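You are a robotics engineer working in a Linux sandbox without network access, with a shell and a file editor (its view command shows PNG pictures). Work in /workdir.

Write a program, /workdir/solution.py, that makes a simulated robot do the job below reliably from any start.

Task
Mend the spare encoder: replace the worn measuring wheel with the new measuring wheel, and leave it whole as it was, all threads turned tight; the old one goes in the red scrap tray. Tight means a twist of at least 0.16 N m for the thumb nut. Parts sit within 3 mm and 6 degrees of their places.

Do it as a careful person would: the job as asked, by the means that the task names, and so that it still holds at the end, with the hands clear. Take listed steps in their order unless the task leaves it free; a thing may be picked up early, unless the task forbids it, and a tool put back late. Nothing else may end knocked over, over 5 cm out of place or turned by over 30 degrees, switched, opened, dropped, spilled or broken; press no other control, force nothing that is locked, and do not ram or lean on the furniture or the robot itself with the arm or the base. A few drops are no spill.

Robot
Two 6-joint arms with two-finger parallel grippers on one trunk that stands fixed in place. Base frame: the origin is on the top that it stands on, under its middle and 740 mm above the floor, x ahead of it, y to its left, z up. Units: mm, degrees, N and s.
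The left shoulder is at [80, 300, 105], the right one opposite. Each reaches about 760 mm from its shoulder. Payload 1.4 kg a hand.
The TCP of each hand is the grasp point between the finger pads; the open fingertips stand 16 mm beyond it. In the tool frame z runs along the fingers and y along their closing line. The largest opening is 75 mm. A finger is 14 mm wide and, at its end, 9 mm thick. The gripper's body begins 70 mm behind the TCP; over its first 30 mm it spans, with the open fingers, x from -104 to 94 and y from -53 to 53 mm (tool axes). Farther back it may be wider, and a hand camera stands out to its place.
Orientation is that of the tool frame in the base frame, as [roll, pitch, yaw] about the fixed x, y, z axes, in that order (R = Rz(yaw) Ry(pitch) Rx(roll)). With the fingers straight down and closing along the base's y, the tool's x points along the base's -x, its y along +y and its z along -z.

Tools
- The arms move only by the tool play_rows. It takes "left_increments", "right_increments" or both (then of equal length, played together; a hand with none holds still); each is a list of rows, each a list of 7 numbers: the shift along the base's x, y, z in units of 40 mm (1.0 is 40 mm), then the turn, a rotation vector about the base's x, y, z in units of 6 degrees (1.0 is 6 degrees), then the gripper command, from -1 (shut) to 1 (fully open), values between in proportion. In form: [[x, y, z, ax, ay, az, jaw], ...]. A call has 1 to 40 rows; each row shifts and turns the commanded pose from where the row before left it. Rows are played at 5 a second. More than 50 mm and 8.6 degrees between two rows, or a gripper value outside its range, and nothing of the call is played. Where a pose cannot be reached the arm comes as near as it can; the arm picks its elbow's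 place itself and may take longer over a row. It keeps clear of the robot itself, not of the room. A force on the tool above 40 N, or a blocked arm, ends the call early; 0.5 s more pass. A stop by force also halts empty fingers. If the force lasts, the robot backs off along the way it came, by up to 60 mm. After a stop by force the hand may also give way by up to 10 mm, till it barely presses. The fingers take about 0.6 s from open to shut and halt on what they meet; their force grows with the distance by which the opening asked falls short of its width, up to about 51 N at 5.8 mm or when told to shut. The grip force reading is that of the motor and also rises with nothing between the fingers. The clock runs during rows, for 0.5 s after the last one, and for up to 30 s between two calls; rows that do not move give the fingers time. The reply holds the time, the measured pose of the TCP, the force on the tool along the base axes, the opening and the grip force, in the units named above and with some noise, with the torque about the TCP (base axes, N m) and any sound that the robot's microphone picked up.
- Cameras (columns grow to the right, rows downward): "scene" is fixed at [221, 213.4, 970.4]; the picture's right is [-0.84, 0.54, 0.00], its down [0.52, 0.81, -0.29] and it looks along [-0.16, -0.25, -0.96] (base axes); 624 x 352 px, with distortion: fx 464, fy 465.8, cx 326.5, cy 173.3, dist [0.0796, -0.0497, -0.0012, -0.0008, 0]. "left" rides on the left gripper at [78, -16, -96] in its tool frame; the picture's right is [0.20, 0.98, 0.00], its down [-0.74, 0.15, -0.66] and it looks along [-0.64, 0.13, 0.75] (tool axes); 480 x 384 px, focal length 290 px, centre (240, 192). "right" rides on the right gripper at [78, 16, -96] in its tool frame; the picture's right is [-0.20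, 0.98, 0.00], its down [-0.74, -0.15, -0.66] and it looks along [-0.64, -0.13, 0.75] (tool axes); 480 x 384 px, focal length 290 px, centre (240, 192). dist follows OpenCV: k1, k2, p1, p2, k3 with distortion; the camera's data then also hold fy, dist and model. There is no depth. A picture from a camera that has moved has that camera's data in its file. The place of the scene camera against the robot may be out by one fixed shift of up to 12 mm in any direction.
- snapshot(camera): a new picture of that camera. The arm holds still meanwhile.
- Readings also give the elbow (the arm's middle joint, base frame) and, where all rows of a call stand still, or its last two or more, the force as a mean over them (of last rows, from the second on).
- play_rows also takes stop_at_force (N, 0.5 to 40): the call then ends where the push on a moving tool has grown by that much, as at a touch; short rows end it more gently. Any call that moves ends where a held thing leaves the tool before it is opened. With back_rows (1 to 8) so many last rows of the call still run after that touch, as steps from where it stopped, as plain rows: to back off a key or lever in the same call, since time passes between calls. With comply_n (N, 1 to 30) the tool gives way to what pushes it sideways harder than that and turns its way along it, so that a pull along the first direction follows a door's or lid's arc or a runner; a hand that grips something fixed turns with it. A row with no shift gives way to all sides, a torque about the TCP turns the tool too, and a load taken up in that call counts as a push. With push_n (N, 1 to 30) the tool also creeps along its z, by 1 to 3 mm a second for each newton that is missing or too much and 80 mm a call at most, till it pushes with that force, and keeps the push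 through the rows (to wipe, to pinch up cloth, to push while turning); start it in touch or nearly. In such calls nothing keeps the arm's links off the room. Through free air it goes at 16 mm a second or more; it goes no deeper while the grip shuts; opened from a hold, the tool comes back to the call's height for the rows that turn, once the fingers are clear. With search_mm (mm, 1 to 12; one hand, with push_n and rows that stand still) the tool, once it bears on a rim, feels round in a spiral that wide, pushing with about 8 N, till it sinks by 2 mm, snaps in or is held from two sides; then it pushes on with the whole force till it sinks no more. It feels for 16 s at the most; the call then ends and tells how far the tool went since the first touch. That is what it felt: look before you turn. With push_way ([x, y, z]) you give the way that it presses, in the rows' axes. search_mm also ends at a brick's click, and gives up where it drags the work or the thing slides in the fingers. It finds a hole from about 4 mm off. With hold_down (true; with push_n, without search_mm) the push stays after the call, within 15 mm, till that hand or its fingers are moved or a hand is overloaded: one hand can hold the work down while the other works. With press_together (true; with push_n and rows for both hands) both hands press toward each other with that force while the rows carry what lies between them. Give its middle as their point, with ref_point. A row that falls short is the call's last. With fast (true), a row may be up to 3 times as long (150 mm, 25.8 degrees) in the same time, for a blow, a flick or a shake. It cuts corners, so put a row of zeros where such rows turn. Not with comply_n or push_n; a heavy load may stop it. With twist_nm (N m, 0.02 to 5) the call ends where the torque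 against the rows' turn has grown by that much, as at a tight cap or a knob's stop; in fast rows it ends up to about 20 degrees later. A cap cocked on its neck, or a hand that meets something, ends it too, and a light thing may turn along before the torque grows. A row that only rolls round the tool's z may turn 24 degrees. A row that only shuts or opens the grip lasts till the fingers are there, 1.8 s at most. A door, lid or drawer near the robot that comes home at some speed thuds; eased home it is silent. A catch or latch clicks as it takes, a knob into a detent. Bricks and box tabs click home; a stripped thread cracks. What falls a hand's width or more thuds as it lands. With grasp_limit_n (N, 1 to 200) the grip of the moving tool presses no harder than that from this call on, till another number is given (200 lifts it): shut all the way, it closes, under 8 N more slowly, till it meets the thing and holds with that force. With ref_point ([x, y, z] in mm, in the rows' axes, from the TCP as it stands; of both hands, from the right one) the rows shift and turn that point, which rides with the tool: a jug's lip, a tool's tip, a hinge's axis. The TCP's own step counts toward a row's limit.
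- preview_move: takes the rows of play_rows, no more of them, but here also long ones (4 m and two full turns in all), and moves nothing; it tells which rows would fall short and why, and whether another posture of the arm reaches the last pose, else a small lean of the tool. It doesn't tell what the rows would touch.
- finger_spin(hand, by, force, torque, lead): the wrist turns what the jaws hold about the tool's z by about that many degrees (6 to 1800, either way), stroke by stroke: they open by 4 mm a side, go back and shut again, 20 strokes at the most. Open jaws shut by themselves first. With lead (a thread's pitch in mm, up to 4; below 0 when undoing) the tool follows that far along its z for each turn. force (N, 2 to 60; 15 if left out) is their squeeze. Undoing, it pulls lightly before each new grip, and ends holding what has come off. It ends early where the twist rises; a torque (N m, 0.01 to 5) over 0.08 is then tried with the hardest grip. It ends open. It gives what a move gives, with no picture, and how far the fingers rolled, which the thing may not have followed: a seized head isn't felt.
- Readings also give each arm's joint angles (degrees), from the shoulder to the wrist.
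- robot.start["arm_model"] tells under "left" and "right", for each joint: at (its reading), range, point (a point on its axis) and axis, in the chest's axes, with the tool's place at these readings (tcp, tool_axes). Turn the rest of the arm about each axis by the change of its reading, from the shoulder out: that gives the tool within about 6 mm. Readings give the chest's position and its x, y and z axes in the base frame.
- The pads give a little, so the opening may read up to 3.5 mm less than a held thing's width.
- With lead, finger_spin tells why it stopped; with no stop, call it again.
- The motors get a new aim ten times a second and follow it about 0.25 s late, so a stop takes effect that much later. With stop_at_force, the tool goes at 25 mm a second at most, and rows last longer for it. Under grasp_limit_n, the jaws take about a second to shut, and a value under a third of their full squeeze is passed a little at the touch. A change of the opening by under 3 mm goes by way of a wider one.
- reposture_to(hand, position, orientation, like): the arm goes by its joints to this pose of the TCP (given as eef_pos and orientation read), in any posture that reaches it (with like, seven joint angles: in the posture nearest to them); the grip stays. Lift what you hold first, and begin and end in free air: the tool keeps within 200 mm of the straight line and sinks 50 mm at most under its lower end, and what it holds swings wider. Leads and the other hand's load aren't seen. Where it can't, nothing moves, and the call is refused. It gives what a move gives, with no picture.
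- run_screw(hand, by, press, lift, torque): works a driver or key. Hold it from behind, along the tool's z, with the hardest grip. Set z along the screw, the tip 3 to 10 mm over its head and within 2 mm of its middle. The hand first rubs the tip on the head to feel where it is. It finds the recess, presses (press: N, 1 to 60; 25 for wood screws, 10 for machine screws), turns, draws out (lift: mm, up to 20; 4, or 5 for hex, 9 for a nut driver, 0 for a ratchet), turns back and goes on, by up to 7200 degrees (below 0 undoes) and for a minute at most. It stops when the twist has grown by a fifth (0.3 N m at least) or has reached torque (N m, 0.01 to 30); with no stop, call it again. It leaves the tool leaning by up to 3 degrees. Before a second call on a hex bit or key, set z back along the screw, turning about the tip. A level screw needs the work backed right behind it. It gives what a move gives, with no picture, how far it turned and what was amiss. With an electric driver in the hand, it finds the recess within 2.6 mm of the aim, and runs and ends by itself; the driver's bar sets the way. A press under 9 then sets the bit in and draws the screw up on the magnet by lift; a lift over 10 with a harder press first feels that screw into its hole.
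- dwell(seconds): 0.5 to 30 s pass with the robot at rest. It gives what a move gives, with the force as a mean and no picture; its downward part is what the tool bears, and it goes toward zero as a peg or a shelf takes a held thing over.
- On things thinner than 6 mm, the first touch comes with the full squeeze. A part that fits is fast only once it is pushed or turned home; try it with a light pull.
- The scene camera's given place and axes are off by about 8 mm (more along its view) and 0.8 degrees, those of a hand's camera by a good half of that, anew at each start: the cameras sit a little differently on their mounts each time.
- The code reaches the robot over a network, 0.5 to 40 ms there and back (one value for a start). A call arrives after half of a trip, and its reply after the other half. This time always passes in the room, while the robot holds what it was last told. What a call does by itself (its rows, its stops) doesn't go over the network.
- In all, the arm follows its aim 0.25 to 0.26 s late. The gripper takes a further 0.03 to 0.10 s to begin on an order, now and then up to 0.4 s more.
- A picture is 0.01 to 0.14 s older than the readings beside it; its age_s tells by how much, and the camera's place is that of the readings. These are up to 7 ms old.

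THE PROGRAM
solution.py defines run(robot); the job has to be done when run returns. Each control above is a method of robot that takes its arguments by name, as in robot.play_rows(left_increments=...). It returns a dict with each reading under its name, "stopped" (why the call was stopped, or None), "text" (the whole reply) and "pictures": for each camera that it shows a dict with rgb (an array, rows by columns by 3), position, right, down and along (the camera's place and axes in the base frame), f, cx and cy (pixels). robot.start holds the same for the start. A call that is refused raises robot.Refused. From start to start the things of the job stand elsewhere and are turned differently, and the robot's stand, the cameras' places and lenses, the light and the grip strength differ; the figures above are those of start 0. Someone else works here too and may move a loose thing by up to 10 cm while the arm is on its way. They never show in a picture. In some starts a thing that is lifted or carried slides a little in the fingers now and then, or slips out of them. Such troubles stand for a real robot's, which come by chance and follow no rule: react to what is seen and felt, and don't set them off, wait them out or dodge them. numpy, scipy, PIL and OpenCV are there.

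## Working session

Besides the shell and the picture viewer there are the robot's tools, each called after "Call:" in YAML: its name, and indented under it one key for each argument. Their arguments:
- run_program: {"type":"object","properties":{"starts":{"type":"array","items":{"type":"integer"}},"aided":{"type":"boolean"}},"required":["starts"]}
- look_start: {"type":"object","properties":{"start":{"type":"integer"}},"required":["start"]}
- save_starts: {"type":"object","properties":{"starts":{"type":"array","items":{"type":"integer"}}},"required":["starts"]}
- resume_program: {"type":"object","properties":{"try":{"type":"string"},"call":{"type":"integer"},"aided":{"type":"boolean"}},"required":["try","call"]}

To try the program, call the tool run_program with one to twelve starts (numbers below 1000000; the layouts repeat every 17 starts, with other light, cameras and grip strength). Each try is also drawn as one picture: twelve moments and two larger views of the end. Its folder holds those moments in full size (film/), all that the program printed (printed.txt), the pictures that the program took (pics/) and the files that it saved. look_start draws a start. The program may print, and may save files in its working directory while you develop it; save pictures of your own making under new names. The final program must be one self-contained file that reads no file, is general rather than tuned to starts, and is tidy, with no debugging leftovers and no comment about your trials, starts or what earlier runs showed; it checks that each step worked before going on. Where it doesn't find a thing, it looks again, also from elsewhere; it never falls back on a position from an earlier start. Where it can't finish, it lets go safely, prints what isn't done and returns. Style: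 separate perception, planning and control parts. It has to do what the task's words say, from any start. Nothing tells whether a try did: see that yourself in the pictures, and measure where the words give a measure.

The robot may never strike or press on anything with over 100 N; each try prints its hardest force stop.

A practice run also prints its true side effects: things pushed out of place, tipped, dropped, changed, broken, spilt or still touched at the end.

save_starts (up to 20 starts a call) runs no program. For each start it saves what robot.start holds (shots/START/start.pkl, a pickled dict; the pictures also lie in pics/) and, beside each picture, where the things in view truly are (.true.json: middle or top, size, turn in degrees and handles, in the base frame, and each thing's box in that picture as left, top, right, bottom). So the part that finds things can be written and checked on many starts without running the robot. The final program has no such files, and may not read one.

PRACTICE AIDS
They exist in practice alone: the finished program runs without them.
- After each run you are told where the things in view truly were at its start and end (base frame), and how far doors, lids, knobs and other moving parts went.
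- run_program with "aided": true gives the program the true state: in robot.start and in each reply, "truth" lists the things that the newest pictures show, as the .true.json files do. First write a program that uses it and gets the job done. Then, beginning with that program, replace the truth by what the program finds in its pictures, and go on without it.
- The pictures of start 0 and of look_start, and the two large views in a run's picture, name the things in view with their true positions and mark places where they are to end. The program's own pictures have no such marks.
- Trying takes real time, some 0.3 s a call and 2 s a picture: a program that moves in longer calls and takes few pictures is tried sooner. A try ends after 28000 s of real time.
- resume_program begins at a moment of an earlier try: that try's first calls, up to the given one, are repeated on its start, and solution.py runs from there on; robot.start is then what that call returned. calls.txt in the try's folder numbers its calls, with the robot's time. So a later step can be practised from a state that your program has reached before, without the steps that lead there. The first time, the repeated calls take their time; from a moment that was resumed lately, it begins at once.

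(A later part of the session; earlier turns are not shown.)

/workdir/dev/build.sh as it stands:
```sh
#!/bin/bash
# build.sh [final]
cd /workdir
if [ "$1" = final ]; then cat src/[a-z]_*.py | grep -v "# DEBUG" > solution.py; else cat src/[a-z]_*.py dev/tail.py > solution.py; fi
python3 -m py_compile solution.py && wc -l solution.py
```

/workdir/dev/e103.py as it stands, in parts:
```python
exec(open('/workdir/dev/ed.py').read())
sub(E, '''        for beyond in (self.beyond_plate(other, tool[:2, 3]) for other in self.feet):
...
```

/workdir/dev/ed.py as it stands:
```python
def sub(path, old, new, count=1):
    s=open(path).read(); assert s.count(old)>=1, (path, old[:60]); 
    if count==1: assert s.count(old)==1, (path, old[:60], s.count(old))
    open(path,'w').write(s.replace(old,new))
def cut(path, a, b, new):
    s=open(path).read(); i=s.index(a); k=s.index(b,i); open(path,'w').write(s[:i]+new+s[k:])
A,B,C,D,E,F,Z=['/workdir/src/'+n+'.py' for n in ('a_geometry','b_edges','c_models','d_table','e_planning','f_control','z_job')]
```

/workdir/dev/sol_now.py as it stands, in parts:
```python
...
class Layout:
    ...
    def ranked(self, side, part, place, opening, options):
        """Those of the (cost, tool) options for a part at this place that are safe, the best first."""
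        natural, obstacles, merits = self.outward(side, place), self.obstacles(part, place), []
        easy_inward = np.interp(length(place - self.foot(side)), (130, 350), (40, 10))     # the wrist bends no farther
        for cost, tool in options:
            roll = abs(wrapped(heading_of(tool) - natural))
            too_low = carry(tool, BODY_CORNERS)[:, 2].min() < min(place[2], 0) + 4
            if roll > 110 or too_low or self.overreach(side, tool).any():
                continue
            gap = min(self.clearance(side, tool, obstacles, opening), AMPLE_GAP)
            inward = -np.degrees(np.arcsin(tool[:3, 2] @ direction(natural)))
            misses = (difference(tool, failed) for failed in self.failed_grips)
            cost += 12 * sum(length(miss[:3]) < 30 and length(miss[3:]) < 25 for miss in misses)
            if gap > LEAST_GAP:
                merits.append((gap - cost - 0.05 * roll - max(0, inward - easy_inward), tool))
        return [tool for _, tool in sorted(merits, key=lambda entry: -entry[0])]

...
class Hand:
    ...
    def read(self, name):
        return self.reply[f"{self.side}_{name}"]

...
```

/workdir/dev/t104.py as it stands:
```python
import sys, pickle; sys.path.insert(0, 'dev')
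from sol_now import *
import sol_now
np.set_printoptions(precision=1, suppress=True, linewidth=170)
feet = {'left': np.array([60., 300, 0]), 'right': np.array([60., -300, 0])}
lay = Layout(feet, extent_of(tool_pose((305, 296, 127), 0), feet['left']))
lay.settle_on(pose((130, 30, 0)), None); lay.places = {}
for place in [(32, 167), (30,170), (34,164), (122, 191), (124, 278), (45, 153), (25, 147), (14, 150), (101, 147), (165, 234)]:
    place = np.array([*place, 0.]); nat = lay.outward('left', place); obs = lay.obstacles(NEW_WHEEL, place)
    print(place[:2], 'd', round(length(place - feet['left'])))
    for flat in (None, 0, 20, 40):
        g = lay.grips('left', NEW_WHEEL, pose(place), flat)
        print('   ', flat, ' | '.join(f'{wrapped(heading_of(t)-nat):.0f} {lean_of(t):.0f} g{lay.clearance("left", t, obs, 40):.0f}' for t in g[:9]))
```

```bash
cd /workdir && python3 - <<'E'
exec(open('/workdir/dev/ed.py').read())
sub(E,"merits.append((gap - cost - 0.05 * roll - max(0, inward - easy_inward), tool))","merits.append((gap + min(gap, 0) - cost - 0.05 * roll - max(0, inward - easy_inward), tool))")
E
dev/build.sh final && cp solution.py dev/sol_now.py && python3 dev/t104.py | head -25 && dev/build.sh
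```

```text
2050 solution.py
[ 32. 167.] d 136
    None -45 -10 g10 | -45 8 g-1 | 45 -10 g6 | -60 -10 g5 | 45 8 g-4 | -45 -30 g11 | 60 -10 g2 | -105 38 g4 | 60 8 g-7
    0 -48 -10 g9 | -48 8 g-3 | -48 -30 g9 | -108 38 g4 | -63 -10 g4 | 57 -10 g3 | 42 8 g-3 | 72 8 g-7 | -108 8 g-7
    20 -43 8 g-1 | 47 -10 g9 | -43 -10 g7 | -43 -30 g11 | 47 8 g-4 | 92 22 g-1 | -58 -10 g5 | 92 38 g0 | -88 8 g-7
    40 52 -10 g6 | -53 -10 g7 | -68 -10 g1 | 52 8 g-6 | -68 8 g-7 | -53 -30 g8 | -53 8 g-6 | -68 -30 g3 | -38 -30 g10
[ 30. 170.] d 133
    None -45 -10 g8 | -45 8 g-2 | 45 -10 g4 | -60 -10 g3 | -45 -30 g9 | 45 8 g-6 | 60 -10 g-1 | 60 8 g-7 | -60 8 g-7
    0 -47 -10 g8 | -47 8 g-3 | -47 -30 g8 | -62 -10 g2 | 73 8 g-7 | -107 38 g1 | 58 -10 g0 | -107 8 g-7 | 58 8 g-7
    20 -42 -10 g5 | 48 -10 g5 | -42 -30 g10 | -42 8 g-4 | -87 8 g-7 | 93 8 g-7 | -57 -10 g4 | 48 8 g-7 | 93 22 g-3
    40 53 -10 g3 | -52 -10 g6 | -67 -10 g1 | 53 8 g-7 | -67 8 g-7 | -37 -30 g12 | -52 8 g-6 | -52 -30 g7 | -37 -10 g2
[ 34. 164.] d 138
    None -45 8 g-1 | 45 8 g-2 | 45 -10 g8 | -60 -10 g7 | -45 -30 g12 | -45 -10 g4 | 60 -10 g4 | -105 38 g6 | 60 8 g-5
    0 -49 -10 g10 | -49 8 g-3 | -49 -30 g11 | -109 38 g7 | 56 -10 g6 | -64 -10 g4 | 71 -10 g-1 | 41 8 g-2 | 56 8 g-4
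    20 -44 8 g-0 | 46 -10 g9 | 46 8 g-2 | -44 -30 g13 | -89 8 g-5 | -44 -10 g3 | 91 22 g-0 | -59 -10 g7 | 91 38 g1
    40 51 -10 g9 | 51 8 g-3 | -54 -10 g9 | -69 -10 g1 | -54 -30 g9 | -69 8 g-7 | -54 8 g-5 | -69 -30 g5 | 66 -10 g1
[122. 191.] d 125
    None 60 8 g8 | 60 -10 g15 | 15 -30 g23 | 30 -30 g25 | 45 -30 g25 | 75 -10 g13 | 60 -30 g19 | 75 8 g1 | -105 38 g13
    0 30 -30 g25 | 60 8 g8 | 15 -30 g23 | 45 -30 g25 | 75 -10 g12 | 75 8 g0 | 60 -10 g15 | 90 -10 g6 | -105 38 g13
    20 50 8 g3 | 50 -30 g23 | 65 -10 g16 | 65 8 g5 | 35 -30 g25 | 50 -10 g5 | 20 -30 g25 | 65 -30 g17 | -70 8 g-4
    40 55 8 g11 | 70 -10 g14 | 70 8 g3 | 10 -30 g18 | -110 38 g14 | 25 -30 g25 | 55 -30 g21 | 70 -30 g15 | 55 -10 g10
[124. 278.] d 68
    None 0 -42 g-0 | 15 -42 g-3 | -15 -42 g-3 | 30 -42 g-7 | -30 -42 g-7 | -45 -42 g-13
    0 -11 -42 g-3 | 4 -42 g-1 | -26 -42 g-6 | 19 -42 g-4 | 34 -42 g-9 | -41 -42 g-11
    20 9 -42 g-2 | -6 -42 g-2 | 24 -42 g-6 | -21 -42 g-5 | -36 -42 g-9
    40 14 -42 g-3 | -1 -42 g-1 | -16 -42 g-4 | 29 -42 g-7 | -31 -42 g-7 | -46 -42 g-13
2112 solution.py
```

Call:
run_program:
  starts: [465,466,482,483,499,500,517,364,434,456,457,458]

```text
start 465: the program ran to its end; ended at 700 s after 432 calls; force stops 0; side effects: none; picture: runs/070_start465/film.png
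truly, at the start (base frame, mm): new measuring wheel middle [122.0, 191.0, 12.0], turned -83.0 degrees; thumb nut middle [130.0, 30.0, 111.0], turned -90.0 degrees; worn measuring wheel middle [130.0, 30.0, 78.0], turned -90.0 degrees; red scrap tray top [222.0, -146.0, 4.0], turned -88.0 degrees; scrap tray middle [222.0, -146.0, 14.0], turned -88.0 degrees
truly, at the end (base frame, mm): new measuring wheel middle [130.0, 30.0, 78.0], turned -150.0 degrees; clamp washer middle [130.0, 29.0, 95.0], turned -97.0 degrees; thumb nut middle [130.0, 30.0, 111.0], turned 26.0 degrees; worn measuring wheel middle [222.0, -148.0, 16.0], turned -106.0 degrees; red scrap tray top [222.0, -146.0, 4.0], turned -88.0 degrees; scrap tray middle [222.0, -146.0, 14.0], turned -88.0 degrees
Done: the new wheel is on, the thumb nut is tight and the worn wheel is in the tray.

start 466: the program ran to its end; ended at 747 s after 385 calls; force stops 0; side effects: none; picture: runs/070_start466/film.png
truly, at the start (base frame, mm): new measuring wheel middle [32.0, 167.0, 12.0], turned -81.0 degrees; thumb nut middle [130.0, 30.0, 111.0], turned -90.0 degrees; worn measuring wheel middle [130.0, 30.0, 78.0], turned -90.0 degrees; red scrap tray top [203.0, -133.0, 4.0], turned -91.0 degrees; scrap tray middle [203.0, -133.0, 14.0], turned -91.0 degrees
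truly, at the end (base frame, mm): new measuring wheel middle [130.0, 30.0, 78.0], turned 31.0 degrees; clamp washer middle [129.0, 30.0, 95.0], turned -96.0 degrees; thumb nut middle [130.0, 30.0, 111.0], turned 28.0 degrees; worn measuring wheel middle [204.0, -134.0, 16.0], turned -102.0 degrees; red scrap tray top [203.0, -133.0, 4.0], turned -91.0 degrees; scrap tray middle [203.0, -133.0, 14.0], turned -91.0 degrees
Done: the new wheel is on, the thumb nut is tight and the worn wheel is in the tray.

start 482: the program ran to its end; ended at 772 s after 434 calls; force stops 0; side effects: none; picture: runs/070_start482/film.png
truly, at the start (base frame, mm): new measuring wheel middle [122.0, 191.0, 12.0], turned -83.0 degrees; thumb nut middle [130.0, 30.0, 111.0], turned -90.0 degrees; worn measuring wheel middle [130.0, 30.0, 78.0], turned -90.0 degrees; red scrap tray top [222.0, -146.0, 4.0], turned -88.0 degrees; scrap tray middle [222.0, -146.0, 14.0], turned -88.0 degrees
truly, at the end (base frame, mm): new measuring wheel middle [130.0, 30.0, 78.0], turned -153.0 degrees; clamp washer middle [130.0, 29.0, 95.0], turned -98.0 degrees; thumb nut middle [130.0, 30.0, 111.0], turned 27.0 degrees; worn measuring wheel middle [222.0, -149.0, 16.0], turned -106.0 degrees; red scrap tray top [223.0, -146.0, 4.0], turned -88.0 degrees; scrap tray middle [223.0, -146.0, 14.0], turned -88.0 degrees
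Done: the new wheel is on, the thumb nut is tight and the worn wheel is in the tray.

start 483: the program ran to its end; ended at 744 s after 425 calls; force stops 0; side effects: none; picture: runs/070_start483/film.png
truly, at the start (base frame, mm): new measuring wheel middle [32.0, 167.0, 12.0], turned -81.0 degrees; thumb nut middle [130.0, 30.0, 111.0], turned -90.0 degrees; worn measuring wheel middle [130.0, 30.0, 78.0], turned -90.0 degrees; red scrap tray top [203.0, -133.0, 4.0], turned -91.0 degrees; scrap tray middle [203.0, -133.0, 14.0], turned -91.0 degrees
truly, at the end (base frame, mm): new measuring wheel middle [130.0, 30.0, 78.0], turned 31.0 degrees; clamp washer middle [130.0, 30.0, 95.0], turned -95.0 degrees; thumb nut middle [130.0, 30.0, 111.0], turned 27.0 degrees; worn measuring wheel middle [204.0, -133.0, 16.0], turned -101.0 degrees; red scrap tray top [203.0, -133.0, 4.0], turned -91.0 degrees; scrap tray middle [203.0, -133.0, 14.0], turned -91.0 degrees
Done: the new wheel is on, the thumb nut is tight and the worn wheel is in the tray.

start 499: the program ran to its end; ended at 651 s after 424 calls; force stops 0; side effects: none; picture: runs/070_start499/film.png
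truly, at the start (base frame, mm): new measuring wheel middle [122.0, 191.0, 12.0], turned -83.0 degrees; clamp washer middle [130.0, 30.0, 95.0], turned -90.0 degrees; thumb nut middle [130.0, 30.0, 111.0], turned -90.0 degrees; worn measuring wheel middle [130.0, 30.0, 78.0], turned -90.0 degrees; red scrap tray top [222.0, -146.0, 4.0], turned -88.0 degrees; scrap tray middle [222.0, -146.0, 14.0], turned -88.0 degrees
truly, at the end (base frame, mm): new measuring wheel middle [130.0, 30.0, 78.0], turned -149.0 degrees; clamp washer middle [130.0, 31.0, 95.0], turned -99.0 degrees; thumb nut middle [130.0, 30.0, 111.0], turned 26.0 degrees; worn measuring wheel middle [226.0, -145.0, 16.0], turned -106.0 degrees; red scrap tray top [223.0, -146.0, 4.0], turned -88.0 degrees; scrap tray middle [223.0, -146.0, 14.0], turned -88.0 degrees
Done: the new wheel is on, the thumb nut is tight and the worn wheel is in the tray.

start 500: the program ran to its end; ended at 839 s after 538 calls; force stops 0; side effects: none; picture: runs/070_start500/film.png
truly, at the start (base frame, mm): new measuring wheel middle [32.0, 167.0, 12.0], turned -81.0 degrees; thumb nut middle [130.0, 30.0, 111.0], turned -90.0 degrees; worn measuring wheel middle [130.0, 30.0, 78.0], turned -90.0 degrees; red scrap tray top [203.0, -133.0, 4.0], turned -91.0 degrees; scrap tray middle [203.0, -133.0, 14.0], turned -91.0 degrees
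truly, at the end (base frame, mm): new measuring wheel middle [130.0, 30.0, 78.0], turned -150.0 degrees; clamp washer middle [130.0, 31.0, 95.0], turned -95.0 degrees; thumb nut middle [130.0, 30.0, 111.0], turned 29.0 degrees; worn measuring wheel middle [204.0, -135.0, 16.0], turned -100.0 degrees; red scrap tray top [203.0, -133.0, 4.0], turned -91.0 degrees; scrap tray middle [203.0, -133.0, 14.0], turned -91.0 degrees
Setback: the new wheel is not where it was.
Setback: the fingers did not get down to the new wheel.
Setback: the new wheel had first to be drawn out of a corner.
Done: the new wheel is on, the thumb nut is tight and the worn wheel is in the tray.

start 517: the program ran to its end; ended at 790 s after 620 calls; force stops 0; side effects: none; picture: runs/070_start517/film.png
truly, at the start (base frame, mm): new measuring wheel middle [32.0, 167.0, 12.0], turned -81.0 degrees; thumb nut middle [130.0, 30.0, 111.0], turned -90.0 degrees; worn measuring wheel middle [130.0, 30.0, 78.0], turned -90.0 degrees; red scrap tray top [203.0, -133.0, 4.0], turned -91.0 degrees; scrap tray middle [203.0, -133.0, 14.0], turned -91.0 degrees
truly, at the end (base frame, mm): new measuring wheel middle [130.0, 30.0, 78.0], turned -32.0 degrees; clamp washer middle [129.0, 30.0, 95.0], turned -96.0 degrees; thumb nut middle [130.0, 30.0, 111.0], turned 31.0 degrees; worn measuring wheel middle [202.0, -138.0, 16.0], turned -100.0 degrees; red scrap tray top [203.0, -133.0, 4.0], turned -91.0 degrees; scrap tray middle [203.0, -133.0, 14.0], turned -91.0 degrees
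Done: the new wheel is on, the thumb nut is tight and the worn wheel is in the tray.

start 364: the program ran to its end; ended at 746 s after 439 calls; force stops 0; side effects: none; picture: runs/070_start364/film.png
truly, at the start (base frame, mm): new measuring wheel middle [32.0, 167.0, 12.0], turned -81.0 degrees; clamp washer middle [130.0, 30.0, 95.0], turned -90.0 degrees; thumb nut middle [130.0, 30.0, 111.0], turned -90.0 degrees; worn measuring wheel middle [130.0, 30.0, 78.0], turned -90.0 degrees; red scrap tray top [203.0, -133.0, 4.0], turned -91.0 degrees; scrap tray middle [203.0, -133.0, 14.0], turned -91.0 degrees
truly, at the end (base frame, mm): new measuring wheel middle [130.0, 30.0, 78.0], turned 31.0 degrees; clamp washer middle [129.0, 30.0, 95.0], turned -97.0 degrees; thumb nut middle [130.0, 30.0, 111.0], turned 29.0 degrees; worn measuring wheel middle [209.0, -131.0, 16.0], turned -99.0 degrees; red scrap tray top [203.0, -133.0, 4.0], turned -91.0 degrees; scrap tray middle [203.0, -133.0, 14.0], turned -91.0 degrees
Setback: the washer is not where it was.
Done: the new wheel is on, the thumb nut is tight and the worn wheel is in the tray.

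start 434: the program ran to its end; ended at 668 s after 394 calls; force stops 0; side effects: none; picture: runs/070_start434/film.png
truly, at the start (base frame, mm): new measuring wheel middle [191.0, 211.0, 12.0], turned -37.0 degrees; clamp washer middle [130.0, 30.0, 95.0], turned -90.0 degrees; thumb nut middle [130.0, 30.0, 111.0], turned -90.0 degrees; worn measuring wheel middle [130.0, 30.0, 78.0], turned -90.0 degrees; red scrap tray top [222.0, -174.0, 4.0], turned -104.0 degrees; scrap tray middle [222.0, -174.0, 14.0], turned -104.0 degrees
truly, at the end (base frame, mm): new measuring wheel middle [130.0, 30.0, 78.0], turned -89.0 degrees; clamp washer middle [130.0, 31.0, 95.0], turned -97.0 degrees; thumb nut middle [130.0, 30.0, 111.0], turned 37.0 degrees; worn measuring wheel middle [226.0, -174.0, 16.0], turned -114.0 degrees; red scrap tray top [222.0, -174.0, 4.0], turned -104.0 degrees; scrap tray middle [222.0, -174.0, 14.0], turned -104.0 degrees
Setback: the new wheel is not where it was.
Done: the new wheel is on, the thumb nut is tight and the worn wheel is in the tray.

start 456: the program ran to its end; ended at 681 s after 392 calls; force stops 0; side effects: none; picture: runs/070_start456/film.png
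truly, at the start (base frame, mm): new measuring wheel middle [12.0, 148.0, 12.0], turned -97.0 degrees; thumb nut middle [130.0, 30.0, 111.0], turned -90.0 degrees; worn measuring wheel middle [130.0, 30.0, 78.0], turned -90.0 degrees; red scrap tray top [172.0, -127.0, 4.0], turned -69.0 degrees; scrap tray middle [172.0, -127.0, 14.0], turned -69.0 degrees
truly, at the end (base frame, mm): new measuring wheel middle [130.0, 30.0, 78.0], turned 28.0 degrees; clamp washer middle [131.0, 30.0, 95.0], turned -98.0 degrees; thumb nut middle [130.0, 30.0, 111.0], turned 28.0 degrees; worn measuring wheel middle [172.0, -127.0, 16.0], turned -93.0 degrees; red scrap tray top [172.0, -127.0, 4.0], turned -69.0 degrees; scrap tray middle [172.0, -127.0, 14.0], turned -69.0 degrees
Done: the new wheel is on, the thumb nut is tight and the worn wheel is in the tray.

start 457: the program ran to its end; ended at 683 s after 398 calls; force stops 0; side effects: none; picture: runs/070_start457/film.png
truly, at the start (base frame, mm): new measuring wheel middle [101.0, 147.0, 12.0], turned -67.0 degrees; thumb nut middle [130.0, 30.0, 111.0], turned -90.0 degrees; worn measuring wheel middle [130.0, 30.0, 78.0], turned -90.0 degrees; red scrap tray top [219.0, -177.0, 4.0], turned -58.0 degrees; scrap tray middle [219.0, -177.0, 14.0], turned -58.0 degrees
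truly, at the end (base frame, mm): new measuring wheel middle [130.0, 30.0, 78.0], turned -92.0 degrees; clamp washer middle [130.0, 30.0, 95.0], turned -98.0 degrees; thumb nut middle [130.0, 30.0, 111.0], turned 26.0 degrees; worn measuring wheel middle [224.0, -178.0, 16.0], turned -112.0 degrees; red scrap tray top [219.0, -177.0, 4.0], turned -58.0 degrees; scrap tray middle [219.0, -177.0, 14.0], turned -58.0 degrees
Done: the new wheel is on, the thumb nut is tight and the worn wheel is in the tray.

start 458: the program ran to its end; ended at 665 s after 432 calls; force stops 0; side effects: none; picture: runs/070_start458/film.png
truly, at the start (base frame, mm): new measuring wheel middle [45.0, 153.0, 12.0], turned -36.0 degrees; thumb nut middle [130.0, 30.0, 111.0], turned -90.0 degrees; worn measuring wheel middle [130.0, 30.0, 78.0], turned -90.0 degrees; red scrap tray top [167.0, -160.0, 4.0], turned -97.0 degrees; scrap tray middle [167.0, -160.0, 14.0], turned -97.0 degrees
truly, at the end (base frame, mm): new measuring wheel middle [130.0, 30.0, 78.0], turned 30.0 degrees; clamp washer middle [130.0, 31.0, 95.0], turned -98.0 degrees; thumb nut middle [130.0, 30.0, 111.0], turned 27.0 degrees; worn measuring wheel middle [180.0, -167.0, 16.0], turned -143.0 degrees; red scrap tray top [167.0, -160.0, 4.0], turned -97.0 degrees; scrap tray middle [167.0, -160.0, 14.0], turned -97.0 degrees
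Setback: the new wheel is not where it was.
Setback: the new wheel slipped out of the fingers.
Done: the new wheel is on, the thumb nut is tight and the worn wheel is in the tray.
```

```bash
cd /workdir; cp -r src src_v12; for s in 500 517 458; do echo "=== $s"; grep -h "^##" runs/070_start$s/trace.txt | grep -v "rise\|nut at\|## gap\|mount\|bore in" | cut -c1-150 | sed -n 1,200p | awk 'NR>14' | head -90; done
```

```text
=== 500
## set down [259.2  57.4  -0.4] 0
## fix [  3.4 -11.8  -1.6  -1.2  -2.4   1.1] 0.96 77
## fix [  2.  -12.   -2.3  -1.2  -2.3   1.8] 0.87 103
## miss [-0.2 -0.   0.5 -0.1 -0.2 -0. ] 0.0
## hover right [ 198.4 -145.    32.9] heading 0 lean 8 rank 0
## held worn wheel 1.0 34 [ 3.   0.  28.7] [-8.   0.2]
## spot scrap tray [ 203.8 -143.6    0. ] 0.68
## set down [ 204.3 -143.     1.8] 0
## table worn wheel [ 201.6 -146.5    2.2] 1 89 1.0 48
## spot scrap tray [ 214.3 -137.     0. ] 0.45
## hover left [ 33.5 151.6  30.1] heading 44 lean -10 rank 0
## table new wheel [ 30.4 154.8  -3. ] 0 -111 1.0 78
## hover left [ 31.7 155.4  27.1] heading -54 lean 8 rank 16
## modelled gap new wheel -7.2
## table new wheel [ 33.2 151.8 -11.3] 2 -74 0.25 21
## spot new wheel [ 10.6 148.6   0. ] 0.53
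## Setback: the new wheel is not where it was.
## hover left [ 10.  149.8  29.9] heading 45 lean 8 rank 0
## table new wheel [ 26.2 147.8   1.8] 0 142 0.93 82
## hover left [ 27.3 146.4  32. ] heading 53 lean -10 rank 1
## modelled gap new wheel 7.9
## table new wheel [ 30.3 152.2  -3.1] 0 -129 0.97 69
## miss [ 1.3  4.1 -0.5  0.7 -0.3 -0.4] 0.0
## Setback: the fingers did not get down to the new wheel.
## hover left [ 30.3 152.2 115.1] heading -60 lean 0 rank 0
## spot new wheel [ 21.3 147.1   0. ] 0.78
## hover left [ 21.3 147.1 118.2] heading 90 lean 0 rank 0
## spot new wheel [ 32.3 152.1   0. ] 0.87
## lying new wheel [(82, 0, -114), (24, 166, 37), (17, 159, -20), (16, 119, -136), (13, 65, 43), (11, 63, 5), (10, 20, -167)] [ 22.9 147.9   2.8] [np.
## lying new wheel [(161, 1, -46), (89, 1, -87), (46, 172, 80), (39, 12, -155), (23, 160, -33), (15, 33, 8), (14, 153, 109)] [ 31.6 152.    0.8] [np.f
## hover left [ 35.6 128.3  31.1] heading -93 lean -10 rank 1
## table new wheel [ 18.7 147.1   2.8] 2 44 0.99 68
## hooked [ 0.   0.9  0.7  0.1  0.  -0.1] 9.1 [-0. -1.  0.]
## Setback: the new wheel had first to be drawn out of a corner.
## hover left [ 27.  111.1 121. ] heading 105 lean 0 rank 0
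## spot new wheel [ 38.2 115.2   0. ] 0.83
## hover left [ 54.7 102.9 116.4] heading 54 lean -10 rank 0
## spot new wheel [ 38.2 121.8   0. ] 0.76
## lying new wheel [(80, 1, 28), (78, 1, -134), (39, 17, -141), (33, 8, -69), (22, 164, -160), (21, 164, -164), (20, 18, 41)] [ 38.2 115.6   1.8] [np.
## lying new wheel [(167, 0, -80), (166, 0, -80), (126, 1, -109), (121, 1, -77), (98, 0, 145), (68, 10, 31), (46, 161, -155)] [ 40.3 120.4  -2.3] [np.
## hover left [ 38.9 120.7  27.8] heading 90 lean 8 rank 1
## table new wheel [ 37.1 113.3   2.1] 0 111 0.95 82
## hover left [ 35.8 113.1  32.1] heading 106 lean 8 rank 0
## modelled gap new wheel 17.3
## table new wheel [ 37.2 112.7   1.4] 0 161 0.94 77
## miss [ 0.4 -0.3 -0.  -0.  -0.   0.2] 0.0
## held new wheel 0.94 67 [ 2.9  0.1 29.2] [-7.1 -0.3]
## held new wheel 0.89 62 [ 2.9  0.1 29.2] [-7.1  0. ]
## fix [ 4.1  2.3 -5.9  3.2  2.7  0.1] 0.97 90
## held new wheel 0.94 67 [ 2.9  0.1 29.2] [-7.1 -0.2]
## fix [ 4.   2.2 -5.8  3.2  2.7  0.1] 0.97 89
## miss [ 0.6  0.2  2.6 -0.  -0.4  0.4]
## fix [ 5.4  2.3 -7.4  3.4  2.5  0.4] 0.92 105
## spindle new wheel [ 0.  -0.1 -0.1  0.   0.1  0. ] 0.92 76
## hover left [259.2  57.4  17.3] heading 0 lean 0 rank 0
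## table washer [260.8  62.2  -5.3] 0 -55 0.94 45
## hover left [260.8  62.2  12. ] heading -1 lean 0 rank 0
## modelled gap washer 45.9
## table washer [260.6  61.2  -5. ] 0 166 0.98 47
## miss [-0.2 -0.4  1.9 -0.1  0.2  0.1] 7.8
## held washer 1.0 28 [-2.1  0.1 16.1] [0.6 0. ]
## held washer 0.89 25 [-2.1  0.1 16.1] [0.6 0. ]
## fix [ 5.9  1.5 -4.5  3.3  2.6  0.9] 0.97 138
## held washer 0.89 25 [-2.1  0.1 16.1] [0.6 0. ]
## fix [ 5.8  2.  -4.8  3.3  2.7  0.8] 0.97 139
## miss [ 0.2 -1.   1.6 -0.1  0.2 -0. ]
## fix [ 4.7  2.2 -7.5  3.4  2.5  0.1] 0.91 107
## spindle washer [-0.2 -0.1 -0.8 -0.1 -1.3  0. ] 0.9 43
## hover left [204.3 133.7  22. ] heading 0 lean 0 rank 0
## table thumb nut [200.5 136.6  -5. ] 1 -121 0.96 46
## hover left [200.6 136.7  17.1] heading 0 lean 0 rank 0
## modelled gap thumb nut 32.5
## table thumb nut [199.6 134.8  -5.3] 1 -162 0.92 44
## miss [-0.6  0.1  0.9  0.   0.3  0.1] 0.0
## held thumb nut 0.97 31 [-0.4 -0.  21.1] [ 0.5 -0. ]
## held thumb nut 0.94 31 [-0.4 -0.  21.1] [ 0.5 -0. ]
## fix [ 4.7  0.3 -3.4  3.   2.7  0.7] 0.98 182
## held thumb nut 0.82 27 [-0.4 -0.  21.1] [ 0.5 -0. ]
## fix [ 4.6  0.4 -3.4  3.   2.8  0.8] 0.97 173
## miss [-0.2 -0.1  0.5 -0.3  0.2  0. ]
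## fix [ 5.1  2.1 -7.5  3.4  2.6  0.4] 0.93 99
## spindle thumb nut [-0.1 -0.6 -0.3 -0.  -0.2  0. ] 0.88 42
## Done: the new wheel is on, the thumb nut is tight and the worn wheel is in the tray.
## real time 690
=== 517
## set down [256.1  51.7  -2.5] 0
## fix [  2.1 -20.9   0.2  -0.9  -2.7   1.4] 0.93 74
## fix [  0.9 -20.6  -0.7  -0.9  -2.8   1.9] 0.91 115
## miss [ 0.9 -0.5  0.1  0.   0.   0. ] 0.0
## hover right [ 191.4 -160.    34.1] heading 0 lean 8 rank 0
## held worn wheel 1.0 33 [ 2.9  0.  30. ] [-8.1 -0.2]
## spot scrap tray [ 200.6 -155.4    0. ] 0.75
## set down [ 200.9 -155.1    1.8] 0
## table worn wheel [ 199.2 -157.7    2.1] 1 111 1.0 48
## spot scrap tray [ 213.2 -145.1    0. ] 0.42
## hover left [ 24.5 144.1  30.1] heading -44 lean -10 rank 0
## table new wheel [ 19.1 142.   -0.3] 1 34 0.99 75
## hover left [ 17.4 141.2  30.2] heading -52 lean -10 rank 0
## modelled gap new wheel 5.6
## table new wheel [ 18.1 141.3   0.3] 1 27 0.94 64
## miss [-0.7 -0.1 -0.1 -0.   0.   0. ] 0.0
## held new wheel 0.85 56 [-4.   0.  29.5] [10.   0.1]
## hover left [261.5 -19.1  29.7] heading -60 lean -10 rank 14
## set down [262.8 -18.6   1. ] 0
## hover left [262.  -17.5  29.9] heading 0 lean 8 rank 0
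## table new wheel [265.4 -16.2   0.5] 0 -36 0.9 77
## hover left [264.5 -15.   30.6] heading 1 lean 8 rank 0
## modelled gap new wheel 40.6
## table new wheel [265.  -17.5   0.9] 0 108 0.93 74
## miss [-0.5 -0.1  0.4 -0.1  0.2  0.2] 0.0
## held new wheel 0.96 68 [ 2.7  0.  29. ] [-7.9  0.1]
## held new wheel 0.93 64 [ 2.7  0.  29. ] [-7.9  0.3]
## fix [ 2.6 -2.7 -7.8  2.1  2.   0.4] 0.86 67
## held new wheel 0.94 65 [ 2.7  0.  29. ] [-7.9  0.3]
## fix [ 3.2 -7.7 -7.2  4.   2.1  1.2] 0.81 64
## miss [ 0.   4.7  0.9 -2.1 -0.1 -0.2]
## fix [ 4.8 -5.5 -7.6  3.6  2.7  0.8] 0.87 102
## spindle new wheel [ 0.  -0.1 -0.1 -0.1  0.2 -0. ] 0.94 77
## hover left [256.1  51.7  17.3] heading 0 lean 0 rank 0
## table washer [256.7  56.6  -2.5] 0 -96 0.96 46
## hover left [256.7  56.6  14.8] heading -1 lean 0 rank 0
## modelled gap washer 44.7
## table washer [256.8  55.5  -3. ] 0 -178 0.98 47
## miss [-1.1  0.5  3.5  0.   0.1 -0. ] 0.0
## held washer 0.96 27 [ 0.1 -0.2 14.2] [-0.  -0.3]
## held washer 1.0 28 [ 0.1 -0.2 14.2] [-0.  -0.3]
## fix [ 5.4 -5.8 -5.6  3.2  2.7  1. ] 0.8 110
## held washer 0.86 24 [ 0.1 -0.2 14.2] [-0.  -0.3]
## fix [ 5.  -5.8 -5.5  3.4  2.8  1. ] 0.78 105
## miss [ 0.5  0.4  1.6 -0.1 -0.1  0. ]
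## fix [ 4.8 -5.7 -7.9  3.6  2.7  0.9] 0.82 94
## spindle washer [-0.6  0.3  0.4 -0.3 -2.   0. ] 0.85 41
## hover left [203.8 127.4  22. ] heading 0 lean 0 rank 0
## table thumb nut [200.5 129.6  -4. ] 1 -133 0.94 45
## hover left [200.6 129.6  18.1] heading 0 lean 0 rank 0
## modelled gap thumb nut 34.0
## table thumb nut [200.7 128.   -4.5] 1 -179 0.96 46
## miss [-0.8 -0.6  0.3  0.   0.1 -0.1] 0.0
## held thumb nut 0.88 29 [ 0.   0.  21.5] [-0.   0.1]
## held thumb nut 0.85 28 [ 0.   0.  21.5] [-0.   0.1]
## fix [ 4.4 -7.  -4.4  2.7  3.4  0.9] 0.91 147
## held thumb nut 0.82 27 [ 0.   0.  21.5] [-0.   0.1]
## fix [ 4.4 -6.5 -4.6  2.8  3.3  0.9] 0.93 143
## miss [ 0.  -0.4 -0.1 -0.3  0.1  0. ]
## fix [ 4.  -5.8 -8.1  3.7  2.7  0.6] 0.87 84
## spindle thumb nut [ 0.1  0.1  0.3 -0.7 -0.2  0. ] 0.88 42
## Done: the new wheel is on, the thumb nut is tight and the worn wheel is in the tray.
## real time 729
=== 458
## fix [-11.2  13.4  -4.3   0.7  -2.2  -2.5] 1.0 85
## fix [-12.6  13.6  -5.    0.6  -2.5  -2.3] 1.0 98
## fix [-11.4  12.8  -5.4   0.7  -2.4  -1.9] 0.98 127
## miss [-0.7  0.5  0.7  0.3  0.1  0.2] 0.0
## hover right [ 165.5 -157.5   33.5] heading -45 lean 8 rank 0
## held worn wheel 1.0 32 [ 2.4 -0.1 29.1] [-7.7 -0.1]
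## spot scrap tray [ 170.3 -157.3    0. ] 0.91
## set down [ 171.  -157.5   -1.7] 1
## table worn wheel [ 168.1 -160.6   -1.3] 1 57 1.0 48
## spot scrap tray [ 165. -154.    0.] 0.51
## hover left [ 39.6 150.4  29.9] heading 45 lean 8 rank 0
## table new wheel [ 27.8 171.9  -0.4] 1 160 0.09 7
## spot new wheel [  0. 183.   0.] 0.54
## Setback: the new wheel is not where it was.
## hover left [  1.4 183.1  29.9] heading -61 lean 8 rank 0
## table new wheel [-14.6 196.8   1.8] 1 141 0.91 77
## hover left [-13.1 196.7  32. ] heading -55 lean 8 rank 0
## modelled gap new wheel 11.4
## table new wheel [-16.3 196.9   1.9] 0 -168 0.88 72
## miss [ 0.1  0.1  0.3 -0.1 -0.1  0.1] 0.0
## held new wheel 0.7 49 [ 2.9  0.  29.8] [-8.1 -0.1]
## Setback: the new wheel slipped out of the fingers.
## fix [ 3.  13.6 -4.7  2.4  0.5 -1.3] 0.91 87
## spindle new wheel [-0.3 -0.1 -1.8 -3.5  3.2 -0. ] 0.16 13
## spot new wheel [-10.9 164.3   0. ] 0.95
## hover left [-10.9 164.3 118.2] heading -45 lean 0 rank 0
## spot new wheel [-14.5 168.7   0. ] 0.93
## hover left [-14.5 168.7 118.2] heading -90 lean 0 rank 0
## spot new wheel [-15.3 167.5   0. ] 0.91
## lying new wheel [(75, 1, 173), (17, 164, -13), (16, 163, 34), (12, 153, -37), (9, 157, 74), (6, 24, -145), (6, 21, -166)] [-15.3 168.5  -1.4] [np.f
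## lying new wheel [(135, 2, 115), (33, 165, -21), (20, 16, -174), (19, 167, 31), (14, 162, -30), (8, 21, -142), (8, 58, 1)] [-15.6 168.7  -0.7] [np.f
## hover left [-14.1 168.4  30.2] heading -60 lean 8 rank 0
## table new wheel [-15.7 168.4  -1. ] 1 142 0.9 77
## hover left [-14.2 168.4  29.3] heading -60 lean 8 rank 0
## modelled gap new wheel 21.9
## table new wheel [-16.1 168.5  -1.6] 0 119 0.89 76
## miss [ 0.7  0.4 -0.4  0.2 -0.1 -0.2] 4.4
## held new wheel 0.75 53 [ 1.   0.3 32. ] [-7.3 -0.9]
## held new wheel 0.84 59 [ 1.   0.3 32. ] [-7.3 -0.9]
## fix [ 2.6 12.5 -4.3  2.3  1.  -1.8] 0.87 87
## held new wheel 0.84 59 [ 1.   0.3 32. ] [-7.3 -1. ]
## fix [ 2.4 12.5 -4.3  2.4  1.  -1.6] 0.82 77
## miss [ 0.3  0.4  1.6 -0.4 -0.   0.1]
## fix [ 0.5 12.8 -4.3  2.3  0.4 -1.9] 0.9 108
## spindle new wheel [ 0.  -0.2 -0.4  0.3 -0.1 -0. ] 0.93 78
## hover left [260.6  58.6  17.3] heading 0 lean 0 rank 0
## table washer [261.9  59.5  -7.8] 0 -40 0.88 42
## hover left [261.9  59.5   9.6] heading 0 lean 0 rank 0
## modelled gap washer 47.0
## table washer [260.8  58.7  -5.2] 0 80 0.98 47
## miss [-0.9  0.1 -0.7  0.3  0.3 -0.3] 6.6
## held washer 1.0 28 [-2.4  0.4 19.3] [ 0.1 -0.3]
## held washer 0.97 28 [-2.4  0.4 19.3] [ 0.1 -0.3]
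## fix [ 2.6 12.8 -2.4  2.4  0.6 -1. ] 0.96 143
## held washer 0.97 28 [-2.4  0.4 19.3] [ 0.1 -0.3]
## fix [ 2.5 12.9 -2.2  2.3  0.5 -1.2] 0.95 142
## miss [0.9 0.4 1.7 0.2 0.1 0. ]
## fix [ 2.  13.5 -4.1  2.4  0.3 -1.4] 0.89 112
## spindle washer [-0.  -0.9 -2.4 -0.7  1.3  0. ] 0.85 41
## hover left [201.8 146.   22. ] heading 0 lean 0 rank 0
## table thumb nut [201.3 148.6  -3.3] 0 -153 0.92 44
## hover left [201.4 148.6  18.7] heading 0 lean 0 rank 0
## modelled gap thumb nut 28.9
## table thumb nut [200.9 147.6  -3.9] 1 137 0.9 43
## miss [ 0.5 -0.2  0.1  0.   0.   0. ] 0.0
## held thumb nut 0.97 31 [-0.6  0.  21.5] [0.1 0. ]
## held thumb nut 0.94 30 [-0.6  0.  21.5] [0.1 0. ]
## fix [ 0.8 13.3 -1.9  2.3  0.5 -1.4] 0.97 181
## held thumb nut 0.93 27 [-0.6  0.  21.5] [0.1 0. ]
## fix [ 0.4 13.6 -1.3  2.3  0.9 -1.4] 0.97 175
## miss [ 0.6 -0.4  0.7 -0.1 -0.3 -0. ]
## fix [ 1.2 13.2 -4.4  2.4  0.3 -1.6] 0.95 104
## spindle thumb nut [ 0.1 -0.1 -0.5  2.4 -1.4 -0. ] 0.79 38
## Done: the new wheel is on, the thumb nut is tight and the worn wheel is in the tray.
## real time 541
```

View /workdir/runs/070_start458/film.png

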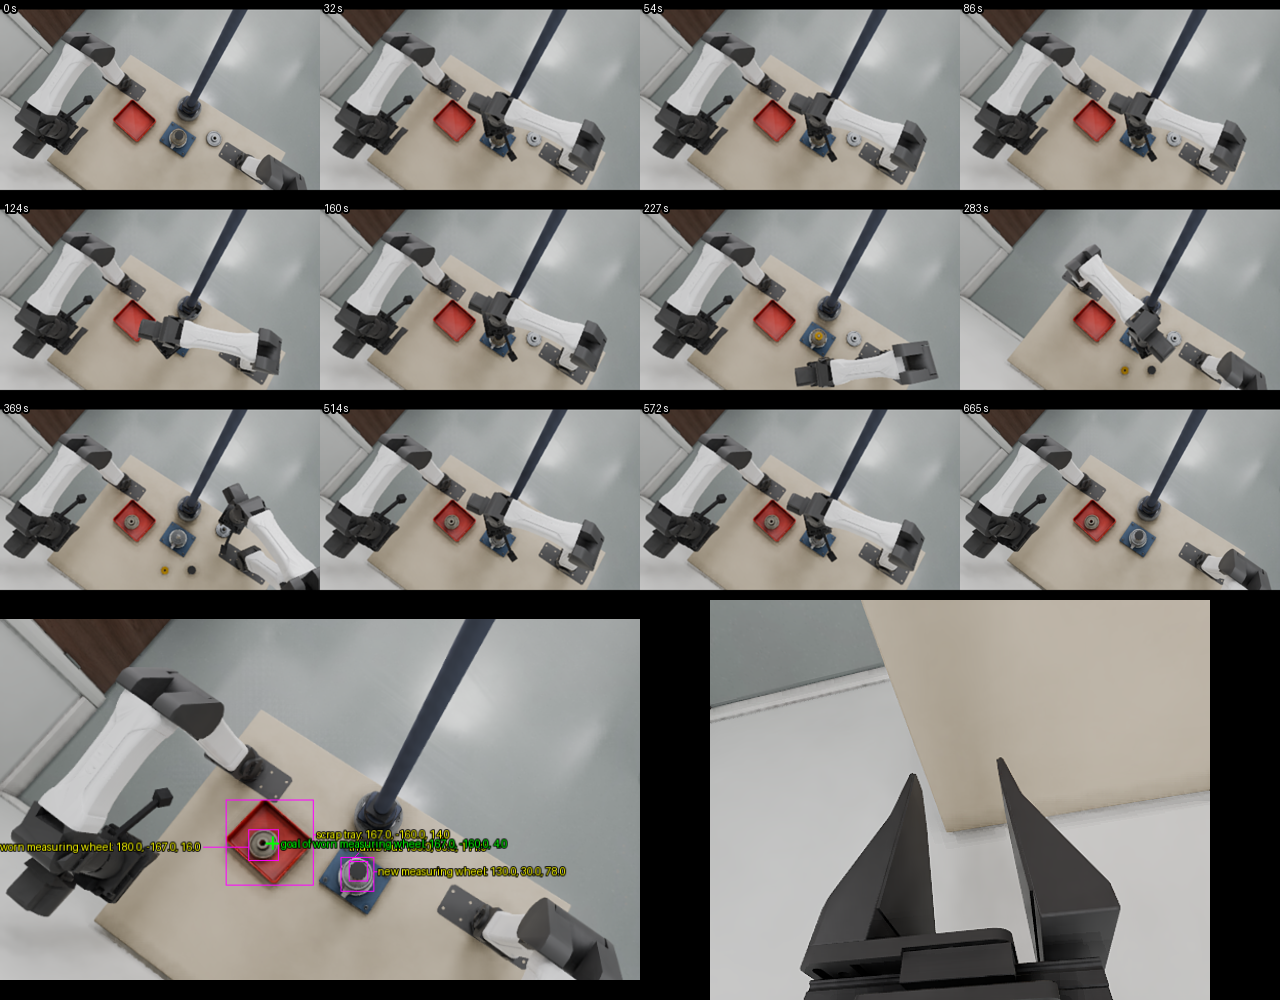

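```bash
cd /workdir && grep -c preview runs/070_start517/trace.txt; grep -n "hover left \[261.5" -B75 runs/070_start517/trace.txt | cut -c1-230 | awk 'NR%6==0' | head -20; sed -n 60,110p src/c_models.py
```

```text
222
400-346 preview<route<hover<hover_with_load<lay_aside<ta left hand would fall short: row 5, 6, 7, 8, 9, 10, 11, 12, 13, 14, 15, 16, 17, 18, 19, 20, 21, 22, 23, 24, 25, 26, 27, 28, 29, 30, 31, 32, 33, 34, 35, 36, 37, 38, 39, 40 (ro
406-352 preview<route<hover<hover_with_load<lay_aside<ta left hand would fall short: row 27, 28, 29, 30, 31, 32, 33 (row 27: joint 4 at its end (1 is at the shoulder); short by 8.0 mm and 3.0 degrees; another posture of the arm re
412-358 preview<route<hover<hover_with_load<lay_aside<ta left hand would fall short: row 28, 30 (row 28: joint 4 at its end (1 is at the shoulder); short by 8.0 mm and 2.0 degrees; another posture of the arm reaches the last pose)
418-364 preview<route<hover<hover_with_load<lay_aside<ta left hand would fall short: row 6, 7, 8, 9, 10, 11, 12, 13, 14, 15, 16, 17, 18, 19, 20, 23, 24, 25, 26 (row 6: the arm would meet the robot's body; short by 21.0 mm and 2.0 
424-370 preview<route<hover<hover_with_load<lay_aside<ta left hand would fall short: row 31, 32 (row 31: joint 4 at its end (1 is at the shoulder); short by 21.0 mm and 3.0 degrees; another posture of the arm reaches the last pose
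430-376 preview<route<hover<hover_with_load<lay_aside<ta left hand would fall short: row 19, 20, 21, 22, 23, 24, 25 (row 19: joint 4 at its end (1 is at the shoulder); short by 13.0 mm and 2.0 degrees; another posture of the arm r
436-382 preview<route<hover<hover_with_load<lay_aside<ta left hand would fall short: row 7, 25, 26, 27, 28, 29, 30, 31, 32 (row 7: the arm would meet the robot's body; short by 14.0 mm and 2.0 degrees; another posture of the arm r
442-388 preview<route<hover<hover_with_load<lay_aside<ta left hand would fall short: row 6, 7, 8, 9, 10, 11, 12, 13, 14, 15, 16, 17, 18, 19, 21, 22, 23, 24, 25, 26, 27, 28, 29, 30, 31, 32, 33, 34, 35 (row 6: the arm would meet the
448-394 preview<route<hover<hover_with_load<lay_aside<ta left hand would fall short: row 30, 31, 32 (row 30: joint 4 at its end (1 is at the shoulder); short by 11.0 mm and 2.0 degrees; another posture of the arm reaches the last 
454-400 preview<route<hover<hover_with_load<lay_aside<ta left hand would fall short: row 28, 29, 30, 31, 32, 33, 34 (row 28: joint 4 at its end (1 is at the shoulder); short by 42.0 mm and 12.0 degrees; another posture of the arm 
460-406 preview<route<hover<hover_with_load<lay_aside<ta left hand would fall short: row 26, 27, 28, 29, 30, 31, 32, 33 (row 26: joint 4 at its end (1 is at the shoulder); short by 8.0 mm and 1.0 degrees; another posture of the ar
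466-412 preview<route<hover<hover_with_load<lay_aside<ta left hand would fall short: row 29, 30, 31, 32, 33, 34 (row 29: joint 4 at its end (1 is at the shoulder); short by 9.0 mm and 4.0 degrees; another posture of the arm reache
        return nudged(attitude, place - self.footing(attitude))


@dataclass(frozen=True)
class Tray:
    name: str = "scrap tray"
    colour: str = "red"
    radius: float = 62.0
    height: float = 28.0
    floor: float = 4.0


TRAY = Tray()
NEW_WHEEL = Part("new wheel", "steel", solids=((31.5, 0.0, 12.0), (12.0, 12.0, 24.0)),
                 rings=((26.4, 11.9, "all", "light", 1), (30.4, 9.6, "near", "light", -1),
                        (31.4, 4.8, "near", "light", 1)),
                 outline=((29.8, 0.2, 11.8, "light", 0), (11.8, 13.2, 23.7, "light", 0)),
                 hollows=((26.4, 11.9, "light"), (6.3, 24.0, "light"), (6.3, 0.0, "light")), tilts=(0, 90, 180),
                 seat=66.0, tip_height=13.1, grip_width=24.0, grip_lean=8.0, tyre=(29.5, 6.0, 2.4), hex_bore=True)
WORN_WHEEL = replace(NEW_WHEEL, name="worn wheel", colour="dull", rings=NEW_WHEEL.rings[:1], either_way_up=True)
WASHER = Part("washer", "brass", solids=((15.0, 0.0, 10.0),),
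              rings=((14.55, 9.2, "far", "gold", -1), (14.55, 0.7, "near", "gold", -1)),
              outline=((14.1, 0.3, 9.7, "gold", -1),), hollows=((4.3, 0.0, "light"), (4.3, 10.0, "light")),
              tilts=(0, 90), seat=90.0, tip_height=1.3, grip_width=29.0, either_way_up=True)
NUT = Part("thumb nut", "black", solids=((10.0, 0.0, 8.0), (16.5, 8.0, 21.0)),
           rings=((15.5, 20.9, "far", "light", 1), (15.9, 8.1, "near", "light", 1)),
           outline=((8.8, 0.2, 6.0, "shade", 1), (15.7, 8.3, 20.8, "shade", 1)), hollows=((4.0, 0.0, "shade"),),
           tilts=(0, 39, 90, 180), seat=100.0, tip_height=6.0, grip_width=33.5)
BORE_APOTHEM = 6.0

FOOT_PLATE_HALF, FOOT_TOP = (33.0, 100.0), 70.0     # the plate under each arm, and how high it counts as solid
FOOT_SOLIDS = ((42.0, 0.0, 150.0),)
TRUNK_SOLIDS = ((42.0, 0.0, 40.0), (34.0, 40.0, 100.0), (22.0, 100.0, 200.0), (22.0, 200.0, 400.0))
PLATE_HALF, PLATE_TOP = (47.6, 59.6), 10.0
PLATE_SCREWS = [(38.1 * i, 50.1 * k) for i in (-1, 1) for k in (-1, 1)]
GLAND_REACH, GLAND_TOP = 50.0, 44.0     # the cable gland points at one of the plate's long sides
ENCODER_SOLIDS = ((37.0, 10.0, 22.0), (29.0, 22.0, 57.0), (10.0, 57.0, 66.0), (7.0, 66.0, 89.0), (4.0, 89.0, 110.0))
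SHAFT_TOP, STUD_TOP = 86.0, 110.0      # where a wheel bears whose flats do not match, and one that is off centre
THREAD_START, PITCH = 107.0, 1.25      # where the nut's underside stands once it has taken the thread

# A finger's outline as its camera sees it, in tool axes, y counted outwards from its pad.
FINGER_OUTLINE = np.array([[-57.3, 2.7, -44.7], [-7.6, -0.37, 12.06], [5.2, 0.22, 15.83],
                           [6.7, 2.58, 15.14], [6.75, 7.46, -12.42], [6.9, 20.3, -43.4]])
FINGER_REACH, PAD_MIDDLE = 16.0, 10.0


def designed_mount(side):
    """The hand camera's pose in the tool frame, as designed."""
    k = 1 if side == "left" else -1
    return pose_from_axes((78.25, -16.2 * k, -96.0), (0.2032 * k, 0.9791, 0.001),
                          (-0.7385, 0.153 * k, -0.6566), (-0.643, 0.1335 * k, 0.7543))
```

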